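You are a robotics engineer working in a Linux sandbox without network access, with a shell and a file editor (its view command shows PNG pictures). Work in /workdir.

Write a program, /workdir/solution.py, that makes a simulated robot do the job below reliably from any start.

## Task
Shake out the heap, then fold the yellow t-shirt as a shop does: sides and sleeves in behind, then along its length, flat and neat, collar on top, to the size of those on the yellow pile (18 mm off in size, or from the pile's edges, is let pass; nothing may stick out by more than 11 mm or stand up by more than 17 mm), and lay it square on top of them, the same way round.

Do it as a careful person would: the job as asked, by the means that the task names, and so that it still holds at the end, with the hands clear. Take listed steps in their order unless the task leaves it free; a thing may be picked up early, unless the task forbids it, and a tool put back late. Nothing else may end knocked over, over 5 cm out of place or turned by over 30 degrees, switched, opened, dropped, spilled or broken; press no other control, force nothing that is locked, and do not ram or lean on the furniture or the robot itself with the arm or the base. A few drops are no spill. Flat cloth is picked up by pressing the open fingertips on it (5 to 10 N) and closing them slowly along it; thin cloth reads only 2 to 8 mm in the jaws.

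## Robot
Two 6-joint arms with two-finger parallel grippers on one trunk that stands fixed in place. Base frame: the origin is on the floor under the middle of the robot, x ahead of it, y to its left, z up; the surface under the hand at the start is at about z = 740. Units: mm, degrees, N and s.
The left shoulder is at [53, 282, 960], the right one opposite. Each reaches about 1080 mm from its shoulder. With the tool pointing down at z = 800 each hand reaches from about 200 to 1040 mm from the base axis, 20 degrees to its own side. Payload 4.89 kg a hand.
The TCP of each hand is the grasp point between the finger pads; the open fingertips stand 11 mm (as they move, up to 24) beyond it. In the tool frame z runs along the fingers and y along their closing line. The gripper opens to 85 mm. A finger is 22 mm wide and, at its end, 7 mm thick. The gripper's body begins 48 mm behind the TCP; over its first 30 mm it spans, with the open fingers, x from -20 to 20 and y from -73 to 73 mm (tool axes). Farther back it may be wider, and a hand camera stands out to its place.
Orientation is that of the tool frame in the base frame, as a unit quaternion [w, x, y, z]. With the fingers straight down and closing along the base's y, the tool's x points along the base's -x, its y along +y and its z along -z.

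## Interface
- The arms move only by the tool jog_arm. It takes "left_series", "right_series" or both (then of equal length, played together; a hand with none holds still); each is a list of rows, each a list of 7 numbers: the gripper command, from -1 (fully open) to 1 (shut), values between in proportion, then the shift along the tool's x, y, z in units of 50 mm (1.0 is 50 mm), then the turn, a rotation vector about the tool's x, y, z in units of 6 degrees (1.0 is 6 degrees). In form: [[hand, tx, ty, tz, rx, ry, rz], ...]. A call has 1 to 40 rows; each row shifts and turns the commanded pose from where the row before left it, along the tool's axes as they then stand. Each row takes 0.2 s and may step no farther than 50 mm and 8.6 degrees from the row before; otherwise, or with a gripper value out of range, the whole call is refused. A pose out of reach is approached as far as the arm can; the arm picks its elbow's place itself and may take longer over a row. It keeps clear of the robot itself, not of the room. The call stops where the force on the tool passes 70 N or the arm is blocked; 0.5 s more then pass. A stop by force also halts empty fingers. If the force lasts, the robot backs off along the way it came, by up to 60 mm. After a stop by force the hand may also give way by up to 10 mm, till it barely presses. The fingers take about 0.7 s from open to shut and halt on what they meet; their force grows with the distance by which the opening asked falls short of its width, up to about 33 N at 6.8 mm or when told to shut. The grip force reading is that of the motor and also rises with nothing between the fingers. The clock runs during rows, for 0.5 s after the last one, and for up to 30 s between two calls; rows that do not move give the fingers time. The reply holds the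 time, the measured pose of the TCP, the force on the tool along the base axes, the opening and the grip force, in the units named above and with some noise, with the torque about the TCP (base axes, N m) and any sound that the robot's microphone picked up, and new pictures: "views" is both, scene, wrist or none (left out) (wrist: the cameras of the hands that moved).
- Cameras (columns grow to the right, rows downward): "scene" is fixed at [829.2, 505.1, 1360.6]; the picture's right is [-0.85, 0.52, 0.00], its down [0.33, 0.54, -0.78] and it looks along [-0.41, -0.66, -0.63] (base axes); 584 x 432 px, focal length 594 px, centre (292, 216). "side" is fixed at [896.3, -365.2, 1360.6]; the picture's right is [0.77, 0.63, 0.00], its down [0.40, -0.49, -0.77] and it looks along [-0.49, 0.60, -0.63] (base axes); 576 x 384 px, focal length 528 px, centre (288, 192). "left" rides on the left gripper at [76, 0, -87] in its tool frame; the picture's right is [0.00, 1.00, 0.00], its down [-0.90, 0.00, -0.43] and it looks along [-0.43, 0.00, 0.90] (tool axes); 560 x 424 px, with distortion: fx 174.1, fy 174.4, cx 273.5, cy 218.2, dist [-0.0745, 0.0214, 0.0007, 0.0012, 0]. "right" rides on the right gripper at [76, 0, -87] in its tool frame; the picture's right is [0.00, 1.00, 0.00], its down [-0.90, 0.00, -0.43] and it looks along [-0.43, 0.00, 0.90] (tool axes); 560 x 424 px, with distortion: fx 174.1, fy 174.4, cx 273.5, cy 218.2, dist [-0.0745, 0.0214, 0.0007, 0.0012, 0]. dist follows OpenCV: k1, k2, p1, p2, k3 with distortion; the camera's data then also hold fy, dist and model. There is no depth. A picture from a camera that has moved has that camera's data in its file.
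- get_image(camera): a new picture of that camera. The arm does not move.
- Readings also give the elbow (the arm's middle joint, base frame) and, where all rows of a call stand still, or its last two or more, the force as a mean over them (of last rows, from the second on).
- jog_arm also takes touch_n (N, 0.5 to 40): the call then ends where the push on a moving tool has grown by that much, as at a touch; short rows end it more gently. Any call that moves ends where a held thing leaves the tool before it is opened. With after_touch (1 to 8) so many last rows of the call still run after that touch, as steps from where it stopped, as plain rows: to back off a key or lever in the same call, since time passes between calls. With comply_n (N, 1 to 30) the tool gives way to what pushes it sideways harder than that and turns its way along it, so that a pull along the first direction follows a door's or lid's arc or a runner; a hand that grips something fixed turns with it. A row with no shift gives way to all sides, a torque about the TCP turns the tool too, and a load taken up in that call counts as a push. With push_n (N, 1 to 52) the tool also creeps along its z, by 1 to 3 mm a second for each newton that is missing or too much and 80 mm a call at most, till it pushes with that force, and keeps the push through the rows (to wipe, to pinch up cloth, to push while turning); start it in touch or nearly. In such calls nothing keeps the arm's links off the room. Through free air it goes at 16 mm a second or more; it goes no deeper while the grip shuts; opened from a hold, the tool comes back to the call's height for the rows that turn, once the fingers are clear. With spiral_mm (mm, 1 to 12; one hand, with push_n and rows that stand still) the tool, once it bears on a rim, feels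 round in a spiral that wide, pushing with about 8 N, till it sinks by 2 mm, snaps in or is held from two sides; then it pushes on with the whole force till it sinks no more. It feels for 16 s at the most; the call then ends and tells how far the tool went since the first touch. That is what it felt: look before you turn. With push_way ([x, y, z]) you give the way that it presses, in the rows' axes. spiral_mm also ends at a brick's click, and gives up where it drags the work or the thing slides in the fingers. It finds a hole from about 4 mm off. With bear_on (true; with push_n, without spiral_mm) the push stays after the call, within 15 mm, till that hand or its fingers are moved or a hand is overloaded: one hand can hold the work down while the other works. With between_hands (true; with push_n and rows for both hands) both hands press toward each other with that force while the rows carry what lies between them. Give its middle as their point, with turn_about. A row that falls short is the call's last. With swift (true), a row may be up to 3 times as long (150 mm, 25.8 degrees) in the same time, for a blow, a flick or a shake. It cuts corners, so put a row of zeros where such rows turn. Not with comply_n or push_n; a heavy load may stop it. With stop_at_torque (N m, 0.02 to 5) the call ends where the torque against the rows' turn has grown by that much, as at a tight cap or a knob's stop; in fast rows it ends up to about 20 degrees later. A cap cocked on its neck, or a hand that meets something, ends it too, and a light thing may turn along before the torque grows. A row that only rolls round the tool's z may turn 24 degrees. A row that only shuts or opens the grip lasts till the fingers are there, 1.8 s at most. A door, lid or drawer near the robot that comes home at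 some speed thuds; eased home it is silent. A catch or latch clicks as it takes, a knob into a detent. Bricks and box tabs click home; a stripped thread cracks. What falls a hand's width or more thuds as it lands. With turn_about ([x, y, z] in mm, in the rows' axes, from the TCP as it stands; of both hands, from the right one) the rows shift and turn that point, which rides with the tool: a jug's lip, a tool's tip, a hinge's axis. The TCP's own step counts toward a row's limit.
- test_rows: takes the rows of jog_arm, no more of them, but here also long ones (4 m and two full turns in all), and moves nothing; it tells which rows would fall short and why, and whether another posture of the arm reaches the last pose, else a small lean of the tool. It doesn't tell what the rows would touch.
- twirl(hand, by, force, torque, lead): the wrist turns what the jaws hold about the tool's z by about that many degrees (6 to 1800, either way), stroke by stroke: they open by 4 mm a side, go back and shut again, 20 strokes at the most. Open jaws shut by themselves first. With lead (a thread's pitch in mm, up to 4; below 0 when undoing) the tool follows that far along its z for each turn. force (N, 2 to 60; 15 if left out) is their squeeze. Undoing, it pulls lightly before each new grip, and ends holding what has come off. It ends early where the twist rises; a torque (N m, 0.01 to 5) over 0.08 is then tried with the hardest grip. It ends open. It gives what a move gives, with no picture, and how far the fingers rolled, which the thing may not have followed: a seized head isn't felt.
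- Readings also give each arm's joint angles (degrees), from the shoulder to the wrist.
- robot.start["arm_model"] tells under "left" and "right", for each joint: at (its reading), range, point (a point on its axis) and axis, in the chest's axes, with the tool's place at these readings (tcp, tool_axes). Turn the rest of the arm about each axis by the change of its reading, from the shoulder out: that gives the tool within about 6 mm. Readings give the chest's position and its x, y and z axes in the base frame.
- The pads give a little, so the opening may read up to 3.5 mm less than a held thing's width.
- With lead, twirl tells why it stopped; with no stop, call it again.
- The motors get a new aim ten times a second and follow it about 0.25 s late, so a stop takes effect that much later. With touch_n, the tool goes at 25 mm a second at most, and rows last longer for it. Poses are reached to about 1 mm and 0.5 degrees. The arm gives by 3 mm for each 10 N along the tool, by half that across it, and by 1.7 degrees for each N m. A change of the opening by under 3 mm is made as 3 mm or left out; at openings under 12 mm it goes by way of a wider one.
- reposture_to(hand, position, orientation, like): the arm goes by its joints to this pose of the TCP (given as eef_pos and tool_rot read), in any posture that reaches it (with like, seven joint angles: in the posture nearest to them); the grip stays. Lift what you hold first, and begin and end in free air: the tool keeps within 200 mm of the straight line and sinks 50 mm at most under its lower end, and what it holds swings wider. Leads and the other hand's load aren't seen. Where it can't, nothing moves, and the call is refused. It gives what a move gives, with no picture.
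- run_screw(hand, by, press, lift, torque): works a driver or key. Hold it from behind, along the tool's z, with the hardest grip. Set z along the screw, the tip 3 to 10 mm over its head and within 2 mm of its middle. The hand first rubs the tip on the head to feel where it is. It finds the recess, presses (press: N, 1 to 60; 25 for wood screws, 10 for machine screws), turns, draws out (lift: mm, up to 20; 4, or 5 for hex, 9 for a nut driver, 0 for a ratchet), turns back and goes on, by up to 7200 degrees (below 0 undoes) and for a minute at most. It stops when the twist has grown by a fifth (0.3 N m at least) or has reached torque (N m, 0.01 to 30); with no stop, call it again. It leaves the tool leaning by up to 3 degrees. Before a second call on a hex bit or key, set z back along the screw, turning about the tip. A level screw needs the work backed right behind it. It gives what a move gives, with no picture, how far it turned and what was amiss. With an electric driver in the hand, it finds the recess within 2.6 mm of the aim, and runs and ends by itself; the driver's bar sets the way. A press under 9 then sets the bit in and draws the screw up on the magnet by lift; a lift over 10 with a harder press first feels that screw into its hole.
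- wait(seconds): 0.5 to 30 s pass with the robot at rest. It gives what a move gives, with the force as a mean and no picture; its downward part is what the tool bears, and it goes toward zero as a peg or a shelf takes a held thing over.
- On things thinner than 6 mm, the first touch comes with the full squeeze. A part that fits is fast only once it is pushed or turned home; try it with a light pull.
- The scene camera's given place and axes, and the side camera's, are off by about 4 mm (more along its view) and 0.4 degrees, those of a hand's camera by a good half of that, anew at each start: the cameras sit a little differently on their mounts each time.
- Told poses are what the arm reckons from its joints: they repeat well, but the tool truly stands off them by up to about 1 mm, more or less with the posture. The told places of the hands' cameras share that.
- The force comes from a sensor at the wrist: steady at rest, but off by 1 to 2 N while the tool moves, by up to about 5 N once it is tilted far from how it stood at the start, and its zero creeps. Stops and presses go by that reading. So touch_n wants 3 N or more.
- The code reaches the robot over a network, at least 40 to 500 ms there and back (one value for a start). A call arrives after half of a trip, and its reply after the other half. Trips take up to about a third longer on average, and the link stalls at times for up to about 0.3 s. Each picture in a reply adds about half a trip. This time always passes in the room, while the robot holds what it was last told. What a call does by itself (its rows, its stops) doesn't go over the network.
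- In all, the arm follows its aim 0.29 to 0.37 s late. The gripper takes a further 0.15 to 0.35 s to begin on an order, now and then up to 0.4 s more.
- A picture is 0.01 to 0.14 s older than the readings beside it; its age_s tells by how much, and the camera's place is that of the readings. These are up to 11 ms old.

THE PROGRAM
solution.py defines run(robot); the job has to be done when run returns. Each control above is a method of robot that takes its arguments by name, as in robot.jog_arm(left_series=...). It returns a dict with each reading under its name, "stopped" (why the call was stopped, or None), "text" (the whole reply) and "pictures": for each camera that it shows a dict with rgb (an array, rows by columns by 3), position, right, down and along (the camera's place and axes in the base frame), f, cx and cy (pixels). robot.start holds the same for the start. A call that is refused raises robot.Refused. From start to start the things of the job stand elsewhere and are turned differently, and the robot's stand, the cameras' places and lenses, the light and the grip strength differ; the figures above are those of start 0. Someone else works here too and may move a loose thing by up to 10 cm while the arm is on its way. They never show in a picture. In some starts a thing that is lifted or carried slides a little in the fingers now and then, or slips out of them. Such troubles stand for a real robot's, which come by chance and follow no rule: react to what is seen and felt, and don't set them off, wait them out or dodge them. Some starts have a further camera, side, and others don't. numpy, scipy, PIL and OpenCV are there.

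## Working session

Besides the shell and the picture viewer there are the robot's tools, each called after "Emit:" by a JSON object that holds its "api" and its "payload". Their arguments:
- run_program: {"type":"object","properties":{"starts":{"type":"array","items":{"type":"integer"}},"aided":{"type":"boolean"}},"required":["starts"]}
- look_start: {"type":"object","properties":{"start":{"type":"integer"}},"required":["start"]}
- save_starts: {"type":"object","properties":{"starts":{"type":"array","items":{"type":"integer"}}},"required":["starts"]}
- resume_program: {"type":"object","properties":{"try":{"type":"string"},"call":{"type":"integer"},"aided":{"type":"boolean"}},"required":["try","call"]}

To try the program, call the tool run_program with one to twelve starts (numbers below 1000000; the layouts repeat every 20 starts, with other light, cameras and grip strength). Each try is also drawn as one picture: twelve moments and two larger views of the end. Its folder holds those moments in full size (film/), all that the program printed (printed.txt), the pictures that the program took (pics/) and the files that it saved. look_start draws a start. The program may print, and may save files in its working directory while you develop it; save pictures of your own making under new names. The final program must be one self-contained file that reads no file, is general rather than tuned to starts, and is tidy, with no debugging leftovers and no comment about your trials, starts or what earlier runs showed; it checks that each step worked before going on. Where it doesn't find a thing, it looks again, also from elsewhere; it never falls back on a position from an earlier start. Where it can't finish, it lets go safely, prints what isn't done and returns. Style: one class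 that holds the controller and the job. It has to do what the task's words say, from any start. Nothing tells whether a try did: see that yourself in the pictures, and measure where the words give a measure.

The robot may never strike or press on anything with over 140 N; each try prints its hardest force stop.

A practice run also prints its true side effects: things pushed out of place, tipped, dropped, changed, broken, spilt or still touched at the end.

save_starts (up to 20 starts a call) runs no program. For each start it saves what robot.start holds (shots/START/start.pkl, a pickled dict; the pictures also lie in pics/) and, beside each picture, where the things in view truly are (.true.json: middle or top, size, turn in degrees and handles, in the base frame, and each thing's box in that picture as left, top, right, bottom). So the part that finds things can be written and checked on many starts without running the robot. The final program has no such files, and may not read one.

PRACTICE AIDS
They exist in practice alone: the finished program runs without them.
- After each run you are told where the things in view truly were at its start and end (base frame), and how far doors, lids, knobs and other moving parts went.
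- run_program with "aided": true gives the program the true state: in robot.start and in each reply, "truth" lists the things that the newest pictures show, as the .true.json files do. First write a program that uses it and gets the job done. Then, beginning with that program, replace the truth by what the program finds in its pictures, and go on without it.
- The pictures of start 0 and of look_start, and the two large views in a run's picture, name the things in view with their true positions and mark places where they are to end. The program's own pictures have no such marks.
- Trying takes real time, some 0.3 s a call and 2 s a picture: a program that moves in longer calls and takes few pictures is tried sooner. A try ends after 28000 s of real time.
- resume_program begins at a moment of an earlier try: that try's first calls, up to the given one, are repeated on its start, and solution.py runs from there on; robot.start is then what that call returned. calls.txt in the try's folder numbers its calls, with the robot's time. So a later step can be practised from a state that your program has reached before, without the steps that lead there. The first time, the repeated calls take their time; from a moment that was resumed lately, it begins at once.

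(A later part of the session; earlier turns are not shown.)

```bash
cd /workdir && wc -l src/*.py && sed -n 1,420p src/main.py
```

```text
  104 src/debug.py
  891 src/main.py
  995 total
"""Shake out a heaped t-shirt, fold it as a shop does and lay it on the pile."""
from types import SimpleNamespace

import cv2
import numpy as np
from scipy.spatial.transform import Rotation

HANDS = ("left", "right")
SIDE = {"left": 1, "right": -1}
OTHER = {"left": "right", "right": "left"}
TWIST = {"left": 0, "right": 0}
DOWN = np.diag([-1.0, 1.0, -1.0])

TABLE = 740.0       # height of the table top
TIP = 24.0          # the shut fingertips stand this far beyond the TCP
OPEN = 85.0         # widest opening of the jaws
LEFT_LIMIT = 620.0  # the left wrist keeps to this side of the wall
SHELF = (700.0, 1465.0)  # the arms keep in front of this x or below this z
MOST_ROLL = 168.0   # the last joint turns no farther
FOLD_X = 625.0      # the shirt is folded lying sideways, this far from the robot

# Top-down maps cover this part of the table: first index along x, second along y.
CELL = 2.0
CORNER = np.array([200.0, -660.0])
GRID = np.stack(np.meshgrid(np.arange(200.0, 1000, CELL), np.arange(-660.0, 680, CELL), indexing="ij"), -1)

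# The outline of a wide-open finger in its hand's picture, in focal lengths from the centre.
FINGER_IN_VIEW = np.array([(0.37, 0.6), (0.29, 0.11), (0.46, 0.11), (0.92, 0.37), (2.0, 1.2), (2.0, 2.0)])

# Rough measures of the open shirt, to recognise it by; the folds go by what is seen.
BODY_WIDTH = 355.0
BODY_LENGTH = 475.0
ARMPIT = 270.0
SIDE_SPAN = 352.0  # from a hem corner to the tip of the sleeve


def unit(v):
    return np.asarray(v, float) / np.linalg.norm(v)


def heading(v):
    return float(np.degrees(np.arctan2(v[1], v[0])))


def direction(degrees):
    return np.array([np.cos(np.radians(degrees)), np.sin(np.radians(degrees))])


def left_of(v):
    return np.array([-v[1], v[0]])


def pose(xy, height, roll=0.0, tilt=(0.0, 0.0)):
    """A hand pose: fingertip x, y and height over the table, the roll about the fingers,
    and the tilt (degrees) of the fingers from straight down toward x and toward y."""
    return np.array([xy[0], xy[1], height, roll, tilt[0], tilt[1]], float)


def tool_frame(p):
    """The TCP and the tool's axes at a hand pose."""
    swing = Rotation.from_rotvec([p[5], -p[4], 0.0], degrees=True)
    axes = (swing * Rotation.from_euler("z", p[3], degrees=True)).as_matrix() @ DOWN
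    return np.array([p[0], p[1], TABLE + p[2]]) - TIP * axes[:, 2], axes


def pair(middle, height, span, turn=0.0, pitch=0.0, leans=(0.0, 0.0)):
    """Poses of two hands that hold an edge between them, with the pads along that edge.
    Both pitch ahead, and each leans its wrist away from the other one."""
    ahead = direction(turn)
    return {h: pose(np.asarray(middle) + SIDE[h] * span / 2 * left_of(ahead), height, turn - 90 * SIDE[h] + TWIST[h],
                    pitch * ahead - SIDE[h] * lean * left_of(ahead)) for h, lean in zip(HANDS, leans)}


def arm_heading(hand, point):
    """Where an arm points when its wrist stands over a point."""
    out = point[:2] - [60.0, 420.0 * SIDE[hand]]
    return heading(out) + SIDE[hand] * np.degrees(np.arcsin(min(133 / np.linalg.norm(out), 1)))


def arm_shape(hand, p):
    """The shoulder-to-wrist distance at a hand pose, and the arm as capsules (end, end, radius)."""
    tcp, axes = tool_frame(p)
    x, y, z = axes.T
    base = np.array([60.0, 420.0 * SIDE[hand], 960.0])
    wrist3 = tcp - 242 * z
    swing = arm_heading(hand, wrist3)
    ahead, across = np.r_[direction(swing), 0], np.r_[direction(swing + 90), 0]
    inward = -SIDE[hand] * across
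    wrist2 = wrist3 - 100 * unit(np.cross(z, across))
    wrist1 = wrist2 - 127 * inward
    far, high = (wrist1 - base) @ ahead, wrist1[2] - base[2]
    stretch = np.hypot(far, high)
    rise = np.arctan2(high, far) + np.arccos(np.clip((425**2 + stretch**2 - 392**2) / (850 * stretch), -1, 1))
    elbow = base + 425 * (np.cos(rise) * ahead + [0, 0, np.sin(rise)])
    capsules = [(elbow, wrist1, 42), (wrist1, wrist2, 42), (wrist2, wrist3, 42),
                (base + 138 * inward, elbow + 138 * inward, 55), (elbow + 138 * inward, elbow, 58),
                (wrist3 - 20 * z, tcp - 130 * z, 42), (tcp - 130 * z, tcp - 10 * z, 30),
                (tcp - 55 * z - 45 * y, tcp - 55 * z + 45 * y, 30), (tcp - 100 * z, tcp - 87 * z + 76 * x, 25)]
    return stretch, capsules


def in_reach(hand, p):
    """The pose, with the fingers leaning away from the shoulder or toward it as far as reach needs."""
    swing = arm_heading(hand, p[:2] - 266 * np.sin(np.radians(p[4:])))
    p = np.r_[p[:3], np.clip(p[3], swing - MOST_ROLL, swing + MOST_ROLL), p[4:]]
    outward = unit(p[:2] - [60.0, 420.0 * SIDE[hand]])
    leaning = lambda degrees: p + np.r_[0, 0, 0, 0, degrees * outward]
    stretch = arm_shape(hand, p)[0]
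    if 175 <= stretch <= 803:
        return p
    low, high = 0.0, (80.0 - p[4:] @ outward if stretch > 803 else -50.0)
    for _ in range(9):
        middle = (low + high) / 2
        now = arm_shape(hand, leaning(middle))[0]
        if now <= 803 if stretch > 803 else now >= 175:
            high = middle
        else:
            low = middle
    return leaning(high)


def room_at(poses):
    """How much room (mm) is left at these poses: to the other arm, the room and the end of reach."""
    shapes = {h: arm_shape(h, poses[h]) for h in HANDS}
    share = np.linspace(0, 1, 12)[:, None]
    spots = {h: np.concatenate([a + share * (b - a) for a, b, _ in shapes[h][1]]) for h in HANDS}
    radii = {h: np.repeat([r for _, _, r in shapes[h][1]], len(share)) for h in HANDS}
    apart = np.linalg.norm(spots["left"][:, None] - spots["right"], axis=2)
    between = (apart - radii["left"][:, None] - radii["right"]).min()
    shelf = min(((SHELF - spots[h][:, ::2]).max(axis=1) - radii[h]).min() for h in HANDS)
    return min(between - 20, shelf, LEFT_LIMIT - spots["left"][:, 1].max(), *(3 * (816 - shapes[h][0]) for h in HANDS))


def project(camera, points):
    """Where points of the base frame show in a camera's picture."""
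    ray = points - np.asarray(camera["position"])
    depth = np.maximum(ray @ np.asarray(camera["along"]), 1.0)
    x, y = ray @ np.asarray(camera["right"]) / depth, ray @ np.asarray(camera["down"]) / depth
    k1, k2, p1, p2, k3 = camera.get("dist", np.zeros(5))
    r2 = np.minimum(x * x + y * y, 9.0)
    gain = 1 + k1 * r2 + k2 * r2**2 + k3 * r2**3
    x, y = x * gain + 2 * p1 * x * y + p2 * (r2 + 2 * x * x), y * gain + p1 * (r2 + 2 * y * y) + 2 * p2 * x * y
    return camera["f"] * x + camera["cx"], camera.get("fy", camera["f"]) * y + camera["cy"]


def blobs(mask):
    """The connected parts of a map with their holes filled, largest first."""
    mask = cv2.morphologyEx(mask.astype(np.uint8), cv2.MORPH_OPEN, np.ones((3, 3), np.uint8))
    outlines = cv2.findContours(mask, cv2.RETR_EXTERNAL, cv2.CHAIN_APPROX_SIMPLE)[0]
    outlines = sorted((c for c in outlines if cv2.contourArea(c) * CELL**2 > 2500), key=cv2.contourArea, reverse=True)
    return [cv2.drawContours(np.zeros_like(mask), [c], -1, 1, -1) > 0 for c in outlines]


def sample(mask, points):
    """A map's values at points of the table."""
    cell = np.rint((points - CORNER) / CELL).astype(int)
    return mask[np.clip(cell[..., 0], 0, mask.shape[0] - 1), np.clip(cell[..., 1], 0, mask.shape[1] - 1)]


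def outermost(points, way, depth=6.0):
    """The middle of the points that lie farthest along a direction."""
    along = points @ way
    best = points[along.argmax()]
    return points[(along > along.max() - depth) & (np.linalg.norm(points - best, axis=1) < 60)].mean(0)


def edges(points, ahead, low, high):
    """The right and the left edge of an outline, as the median over a stretch along a direction."""
    along, across = points @ ahead, points @ left_of(ahead)
    slices = [across[abs(along - s) <= 2] for s in np.arange(low, high + 1, 4.0)]
    found = [(s.min() - CELL / 2, s.max() + CELL / 2) for s in slices if len(s)]
    if not found:
        raise RuntimeError("an edge of the cloth is not where it should be")
    return np.median(found, axis=0)


def fit_rectangle(points, near):
    """Middle, heading, length and width of a roughly rectangular outline that lies near a heading."""
    turn = near
    for _ in range(3):
        ahead = direction(turn)
        along = points @ ahead
        middle, reach = (along.min() + along.max()) / 2, np.ptp(along)
        back = edges(points, ahead, middle - 0.38 * reach, middle - 0.08 * reach)
        front = edges(points, ahead, middle + 0.02 * reach, middle + 0.32 * reach)
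        turn += np.degrees((front - back).mean() / (0.4 * reach))
    ahead = direction(turn)
    along = points @ ahead
    low, high = np.percentile(along, [0.3, 99.7])
    right, left = edges(points, ahead, low + 30, high - 45)
    return SimpleNamespace(middle=(low + high) / 2 * ahead + (right + left) / 2 * left_of(ahead),
                           turn=turn, length=high - low + CELL, width=left - right)


class ShirtFolder:
    """Moves both arms, looks through the hand cameras and carries out the job."""

    def __init__(self, robot):
        self.robot = robot
        self.state = robot.start
        self.aim = {h: self.measured(h, 0.0) for h in HANDS}
        self.opening = {h: float(self.state[h + "_width"]) for h in HANDS}
        self.holding = set()
        self.wood = {}
        self.pile = None
        self.tray = np.zeros(GRID.shape[:2], bool)
        self.clear = -90.0  # the table is free to the left of this y
        self.lane = 200.0
        self.steep = 1

    # ---- moving ----

    def frame(self, hand):
        w, x, y, z = self.state[hand + "_tool_rot"]
        return np.array(self.state[hand + "_eef_pos"], float), Rotation.from_quat([x, y, z, w]).as_matrix()

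    def measured(self, hand, near_roll):
        """The hand's pose as the robot reads it."""
        tcp, axes = self.frame(hand)
        finger = axes[:, 2]
        tilt = finger[:2] / max(np.linalg.norm(finger[:2]), 1e-9) * np.degrees(np.arccos(np.clip(-finger[2], -1, 1)))
        upright = Rotation.from_rotvec([-tilt[1], tilt[0], 0.0], degrees=True).apply(axes[:, 1])
        roll = (heading(upright) - 90 - near_roll + 180) % 360 - 180 + near_roll
        tip = tcp + TIP * finger
        return pose(tip, tip[2] - TABLE, roll, tilt)

    def plan(self, legs, step=45.0, turn=8.0):
        """Poses of both hands, row by row, along legs that each give the goal of one hand or both."""
        aim = dict(self.aim)
        path = [{h: in_reach(h, aim[h]) for h in HANDS}]
        for leg in legs:
            start, aim = aim, {**aim, **leg}
            at = lambda share: {h: in_reach(h, start[h] + share * (aim[h] - start[h])) for h in HANDS}
            marks = np.linspace(0, 1, 13)
            coarse = [at(share) for share in marks]
            cost = [max(max(np.linalg.norm(tool_frame(b[h])[0] - tool_frame(a[h])[0]) / step,
                            np.linalg.norm((b[h] - a[h])[3:]) / turn) for h in HANDS) + 1e-6
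                    for a, b in zip(coarse, coarse[1:])]
            spent = np.r_[0, np.cumsum(cost)]
            rows = int(np.ceil(spent[-1]))
            path += [at(np.interp(spent[-1] * k / rows, spent, marks)) for k in range(1, rows + 1)]
        return path[1:], aim

    def room_along(self, legs):
        return min(map(room_at, self.plan(legs)[0]))

    def roomy(self, choices, enough=12.0):
        """The first of several ways (lists of legs) that leaves the arms room, or else the roomiest."""
        tried = []
        for legs in choices:
            tried.append((self.room_along(legs), legs))
            if tried[-1][0] >= enough:
                break
        return max(tried, key=lambda t: t[0])[1]

    def rows_for(self, path, hands, limit):
        """Rows of jog_arm that take the hands along a path; steps over the limit are divided."""
        series = {h: [] for h in hands}
        frames = {h: self.frame(h) for h in hands}
        for poses in path:
            steps = {}
            for h in hands:
                (tcp, axes), frames[h] = frames[h], tool_frame(poses[h])
                steps[h] = axes.T @ (frames[h][0] - tcp), Rotation.from_matrix(axes.T @ frames[h][1])
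            parts = int(max(max(np.linalg.norm(shift) / 49.5, np.degrees(spin.magnitude()) / 8.5)
                            for shift, spin in steps.values()) / limit) + 1
            for h, (shift, spin) in steps.items():
                share = spin.as_rotvec(degrees=True) / parts
                for k in range(parts):
                    local = Rotation.from_rotvec(-k * share, degrees=True).apply(shift / parts)
                    series[h].append([self.grip_command(h), *(local / 50).tolist(), *(share / 6).tolist()])
        return series

    def grip_command(self, hand):
        return float(np.clip(1 - 2 * self.opening[hand] / OPEN, -1, 1))

    def jog(self, series, **options):
        """One call of the robot; what a hand holds must still be there afterwards."""
        self.state = self.robot.jog_arm(**{h + "_series": rows for h, rows in series.items()}, **options)
        for h in self.holding:
            if self.state[h + "_width"] < 0.6:
                self.take_up_poses()
                raise RuntimeError(f"the cloth slipped from the {h} hand")

    def take_up_poses(self):
        self.aim = {h: self.measured(h, self.aim[h][3]) for h in HANDS}

    def move(self, *legs, step=45.0, settle=0, let_go=(), **options):
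        """Move along the legs and check the arrival. let_go: hands that first open where they stand."""
        path, aim = self.plan(legs, step * (3 if options.get("swift") else 1))
        if min(map(room_at, path)) < min(-20, room_at(self.aim_in_reach()) - 5):
            raise RuntimeError("there is no room for the next move")
        hands = [h for h in HANDS if h in let_go or any(h in leg for leg in legs)]
        self.holding -= set(let_go)
        series = self.rows_for(path + path[-1:] * settle, hands, 3 if options.get("swift") else 1)
        if let_go:
            series = {h: [[self.grip_command(h), 0, 0, 0, 0, 0, 0]] + rows for h, rows in series.items()}
        views = options.pop("views", "none")
        count = len(series[hands[0]])
        for first in range(0, count, 40):
            self.jog({h: rows[first:first + 40] for h, rows in series.items()},
                     views=views if first + 40 >= count else "none", **options)
            if self.state["stopped"]:
                break
        missed = max(np.linalg.norm(self.frame(h)[0] - tool_frame(path[-1][h])[0]) for h in hands)
        if self.state["stopped"] or missed > 15:
            self.take_up_poses()
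            if "touch_n" not in options:
                raise RuntimeError(f"a move ended early ({self.state['stopped'] or 'out of reach'})")
        else:
            self.aim = aim

    def aim_in_reach(self):
        return {h: in_reach(h, self.aim[h]) for h in HANDS}

    def shifted(self, hands, x=0.0, y=0.0, up=0.0):
        return {h: self.aim[h] + [x, y, up, 0, 0, 0] for h in hands}

    def span(self):
        return float(np.linalg.norm((self.aim["left"] - self.aim["right"])[:3]))

    # ---- handling cloth ----

    @staticmethod
    def approach(spots, aside=None):
        """The legs that bring the fingertips down on spots (poses on the table) while another hand goes
        aside. Where the hands are to stand close, the right one comes in from its own side."""
        close = len(spots) == 2 and abs(spots["left"][1] - spots["right"][1]) < 120
        steps = ((140, -130), (80, 0), (8, 0)) if close else ((140, 0), (8, 0))
        legs = [{h: p + [0, y * (h == "right"), up, 0, 0, 0] for h, p in spots.items()} for up, y in steps]
        legs[0].update(aside or {})
        return legs

    def pinch(self, spots, width=40.0, sweep=None, aside=None):
        """Press the open fingertips on the cloth and shut them along it. With sweep (a direction for
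        each hand) the leading finger stays where it is and the other one comes all the way."""
        for h in spots:
            self.opening[h] = width
        self.move(*self.approach(spots, aside))
        series = {}
        for h in spots:
            slide = np.r_[sweep[h], 0] * (width / 2 - 2) / 4 if sweep else np.array([0.1, 0, 0])
            shift = (self.frame(h)[1].T @ slide / 50).tolist()
            start = self.grip_command(h)
            series[h] = ([[start, 0, 0, 0, 0, 0, 0]] * 2
                         + [[start + (1 - start) * share, *shift, 0, 0, 0] for share in (0.2, 0.4, 0.6, 1.0)]
                         + [[1, 0.002, 0, 0, 0, 0, 0], [1, -0.002, 0, 0, 0, 0, 0]])
            self.opening[h] = 0.0
        self.jog(series, push_n=7)
        self.take_up_poses()
        if any(self.state[h + "_width"] < 0.6 for h in spots):
            self.release(list(spots), self.shifted(spots, up=120))
            raise RuntimeError("a hand pinched nothing")
        self.holding |= set(spots)

    def release(self, hands, *legs, width=38.0, **options):
        """Open the jaws, then move along the legs."""
        for h in hands:
            self.opening[h] = width
        self.move(*legs, let_go=hands, **options)

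    def shake(self, hands):
        jerks = [(-30, 45), (40, -45), (-30, 45), (40, -45), (0, 0)]
        self.move(*[self.shifted(hands, x=x, up=up) for x, up in jerks], settle=2, swift=True)

    def stretch(self, most):
        """Draw the hands apart till the cloth between them is taut, and ease off again."""
        if most < 6:
            return
        along = (self.aim["left"] - self.aim["right"])[:2] / self.span()
        apart = lambda by: {h: self.aim[h] + np.r_[SIDE[h] * by / 2 * along, 0, 0, 0, 0] for h in HANDS}
        self.move(apart(most), touch_n=3)
        if self.state["stopped"]:
            self.move(apart(-16))

    def lay(self, depth, end, turn=0.0):
        """Draw what hangs from both hands out on the table, away from the robot, and let go.
        It is laid less turned than asked where the arms have no room."""
        steps = ((depth + 70, depth + 25), (depth + 25, depth - 50), (depth - 20, depth - 200 * self.steep - 95 * (1 - self.steep)),
                 (70, 45), (0, 10), (-32, 11), (-40, 80))
        legs = self.roomy([pair(np.asarray(end) - back * direction(share * turn), up, self.span(), share * turn)
                           for back, up in steps] for share in (1.0, 0.75, 0.5, 0.25, 0.0))
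        self.move(*legs[:5])
        self.release(HANDS, *legs[5:], step=35)
        TWIST.update(left=0, right=0)

    # ---- seeing ----

    def top_down(self, hand, height):
        """What a hand's newest picture shows of a level plane: maps of seen, yellow and blue."""
        camera = self.state["pictures"][hand]
        columns, rows = project(camera, np.dstack([GRID, np.full(GRID.shape[:2], TABLE + height)]))
        light = np.log(cv2.GaussianBlur(camera["rgb"].astype(np.float32), (0, 0), 0.6) + 8)
        red, green, blue = np.moveaxis(light, -1, 0)
        free = np.ones(red.shape, np.uint8)
        outline = np.r_[FINGER_IN_VIEW, FINGER_IN_VIEW[::-1] * [-1, 1]] * camera["f"] + [camera["cx"], camera["cy"]]
        cv2.fillPoly(free, [outline.astype(np.int32)], 0)
        layers = np.dstack([2 * green - red - blue, red - blue, free]).astype(np.float32)
        yellowness, warmth, seen = np.moveaxis(
            cv2.remap(layers, columns.astype(np.float32), rows.astype(np.float32), cv2.INTER_LINEAR), -1, 0)
        seen = seen > 0.99
        if hand not in self.wood:
            table = seen & (GRID[..., 0] > 350)
            self.wood[hand] = np.median(yellowness[table]), np.median(warmth[table])
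        return (seen, seen & (yellowness - self.wood[hand][0] > 0.23), seen & (warmth - self.wood[hand][1] < -1.0))

    @staticmethod
    def agreed(views):
        """Where all the views that see a place show cloth or tray, and where they show yellow and blue."""
        seen = np.any([v[0] for v in views], axis=0)
        every = lambda maps: seen & np.all([m | ~v[0] for m, v in zip(maps, views)], axis=0)
        close = lambda m: cv2.morphologyEx(m.astype(np.uint8), cv2.MORPH_CLOSE, np.ones((5, 5), np.uint8)) > 0
        return every([close(v[1] | v[2]) for v in views]), every([v[1] for v in views]), every([v[2] for v in views])

    def look(self, goals, height=6.0, via=()):
        """Look down from these hand poses, between the open fingers."""
        self.opening.update({h: OPEN for h in goals})
        self.move(*via, goals, settle=1, views="wrist")
        return [self.top_down(h, height) for h in goals]
```

```bash
cd /workdir && cat src/debug.py && ls tools runs | head -120
```

```text
# ======== development only ========
import time, traceback
T0 = time.time()
LOG = open("log.txt", "w")
def _log(*a):
    print(*a, file=LOG, flush=True)
def _truth(self):
    for t in self.state.get("truth") or []:
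        if t["name"] == "yellow t-shirt":
            return {k: t.get(k) for k in ("own_corners", "neck", "top_z", "lies_open", "corners")}
def _fmt(v):
    if isinstance(v, SimpleNamespace):
        return {k: _fmt(x) for k, x in vars(v).items() if not (isinstance(x, np.ndarray) and x.size > 12)}
    if isinstance(v, np.ndarray): return v.round(2 if abs(v).max() <= 1 else 0).tolist() if 0 < v.size < 13 else "arr"
    if isinstance(v, (float, np.floating)): return round(float(v), 2)
    if isinstance(v, (list, tuple)): return [_fmt(x) for x in v]
    if isinstance(v, dict): return {k: _fmt(x) for k, x in v.items()}
    return v if not isinstance(v, np.bool_) else bool(v)
CALLS = [0]
CAP = 450
def _wrap(name, before=True, after=True, truth=False):
    if name not in ShirtFolder.__dict__: return
    f = ShirtFolder.__dict__[name]
    static = isinstance(f, staticmethod)
    g = f.__func__ if static else f
    def w(self, *a, **k):
        if before: _log(f"[t={self.state['t']:.0f} c{CALLS[0]}] > {name}", _fmt([x for x in a if not isinstance(x, SimpleNamespace)]), _fmt(k) or "")
        r = g(*a, **k) if static else g(self, *a, **k)
        if after: _log(f"[t={self.state['t']:.0f} c{CALLS[0]}] < {name}", _fmt(r), *(("w", self.state["left_width"], self.state["right_width"],
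                        "aim", _fmt(self.aim["left"][:3]), _fmt(self.aim["right"][:3])) if name in ("pinch", "stretch") else ()), (_truth(self) or "") if truth else "")
        return r
    setattr(ShirtFolder, name, w)
_jog = ShirtFolder.jog
def jog(self, series, **o):
    CALLS[0] += 1
    if self.state["t"] > CAP: raise TimeoutError("dev cap")
    try:
        _jog(self, series, **o)
    finally:
        if (self.state["stopped"] and "touch_n" not in o) or "out of reach" in self.state["text"]:
            _log("   STOP c%d" % CALLS[0], self.state["stopped"], [l for l in self.state["text"].split("\n") if "reach" in l], self.state["left_wrist_force"], self.state["right_wrist_force"])
ShirtFolder.jog = jog
for n in ("take_by_far_corners", "take_by_trailing_corner", "take_side", "take_by_sleeves", "fold_side", "fold_length", "stack", "let_go"):
    _wrap(n, after=False)
for n in ("pinch", "stretch", "find_body", "find_sides", "measure_flat", "measure_pile", "lies_ready", "side_errors", "measure_packet"):
    _wrap(n, before=False)
_wrap("find_shirt", before=False, truth=True)
_wrap("look_at_folded", before=False, truth=True)

def _pat(f):
    way = direction(f.pile.turn)
    f.opening["right"] = 60
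    roll = f.pile.turn
    for along, across in ((-100, 50), (-100, -50), (0, 0)):
        spot = f.pile.middle + along * way + across * left_of(way)
        f.move({"right": pose(spot, 105, roll)}, {"right": pose(spot, 75, roll)})
        f.move({"right": pose(spot, 45, roll)}, touch_n=6)
        _log("pat", along, across, _fmt(f.aim["right"][:3]))
        f.move({"right": pose(spot, 105, roll)})
    f.look({"right": pose(f.pile.middle + [-20, 0], 220)})
    _log("PATTED", _truth(f))

VARIANTS = [(30, 36, 6, ""), (30, 36, 14, ""), (44, 50, 5, ""), (46, 44, 0, "both"), (30, 36, 6, "across"), (20, 26, 6, "")]
def _experiment(f, seed):
    rng = np.random.default_rng(seed)
    order = list(rng.permutation(len(VARIANTS))) * 9
    pinch = f.pinch
    state = {"v": None}
    def grip_variant():
        state["v"] = order[0]
        return VARIANTS[order[0]]
    def counted(*a, **k):
        if state["v"] is not None and len(a) == 3:
            f.steep = int(rng.integers(2)); _log("GRIP", order.pop(0), "steep", f.steep)
        state["v"] = None
        return pinch(*a, **k)
    f.grip_variant, f.pinch = grip_variant, counted
    ready, flips = f.lies_ready, f.flips
    f.lies_ready = lambda body, flat, lenience: ready(body, flat, 0) and f.state["t"] > 290
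    def more(body, flat, lays):
        if f.state["t"] < 290 and flat and lays and lays[-1] != "sleeves":
            good = flat.lengths.min() > 445 and body.fit > 0.9 or _truth(f) and _truth(f)["lies_open"] > 0.925
            if good and (body.face_up or f.state["t"] < 265): del lays[1:]; return (True,)
        return flips(body, flat, lays)
    f.flips = more

def run(robot):
    f = ShirtFolder(robot)
    _experiment(f, int(abs(robot.start['left_eef_pos'][0]) * 10 + abs(robot.start['right_eef_pos'][1]) * 1000))
    variant = int(round(robot.start['left_eef_pos'][0] * 10)) % 2
    _log('variant', variant)
    try:
        f.work()
        _log("DONE t=%.0f" % f.state["t"], _truth(f))
        pass
    except TimeoutError as e:
        print("CAP", e)
    except Exception:
        traceback.print_exc()
    _log("END t=%.0f" % f.state["t"], _truth(f))
    piles = [t for t in f.state.get("truth") or [] if t["name"].startswith("folded")]
    if piles: _log("PILE", max(piles, key=lambda t: t["centre"][2]))
runs:
002_start19
003_start0
004_start10
004_start16
004_start4
005_start10
006_start10
007_start10
008_start10
009_start10
010_start10
011_start10
012_start10
013_start0
013_start1
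013_start2
014_start10
015_start10
016_start10
017_start10
018_start0
018_start1
018_start10
018_start11
018_start2
018_start3
018_start4
018_start5
018_start6
018_start7
018_start8
018_start9
019_start10
019_start11
019_start12
019_start13
019_start14
019_start15
019_start16
019_start17
019_start18
019_start19
019_start8
019_start9
020_start0
020_start1
020_start11
020_start13
020_start16
020_start2
020_start3
020_start4
020_start5
020_start6
020_start7
020_start9
021_start20
021_start22
021_start23
021_start24
021_start25
021_start26
021_start29
021_start31
021_start33
021_start36
021_start38
021_start39

tools:
chroma.py
dataset.py
decide.py
dry.py
ends.py
fake.py
feat.py
fitcol.py
fitcol2.py
fitcol3.py
fitcol_b.py
geo.py
grips.py
kin.py
last.sh
lays.py
looks.py
mont.py
off.py
pileroom.py
piles.py
seq.py
show.py
sides_eval.py
steps.sh
tops.py
```

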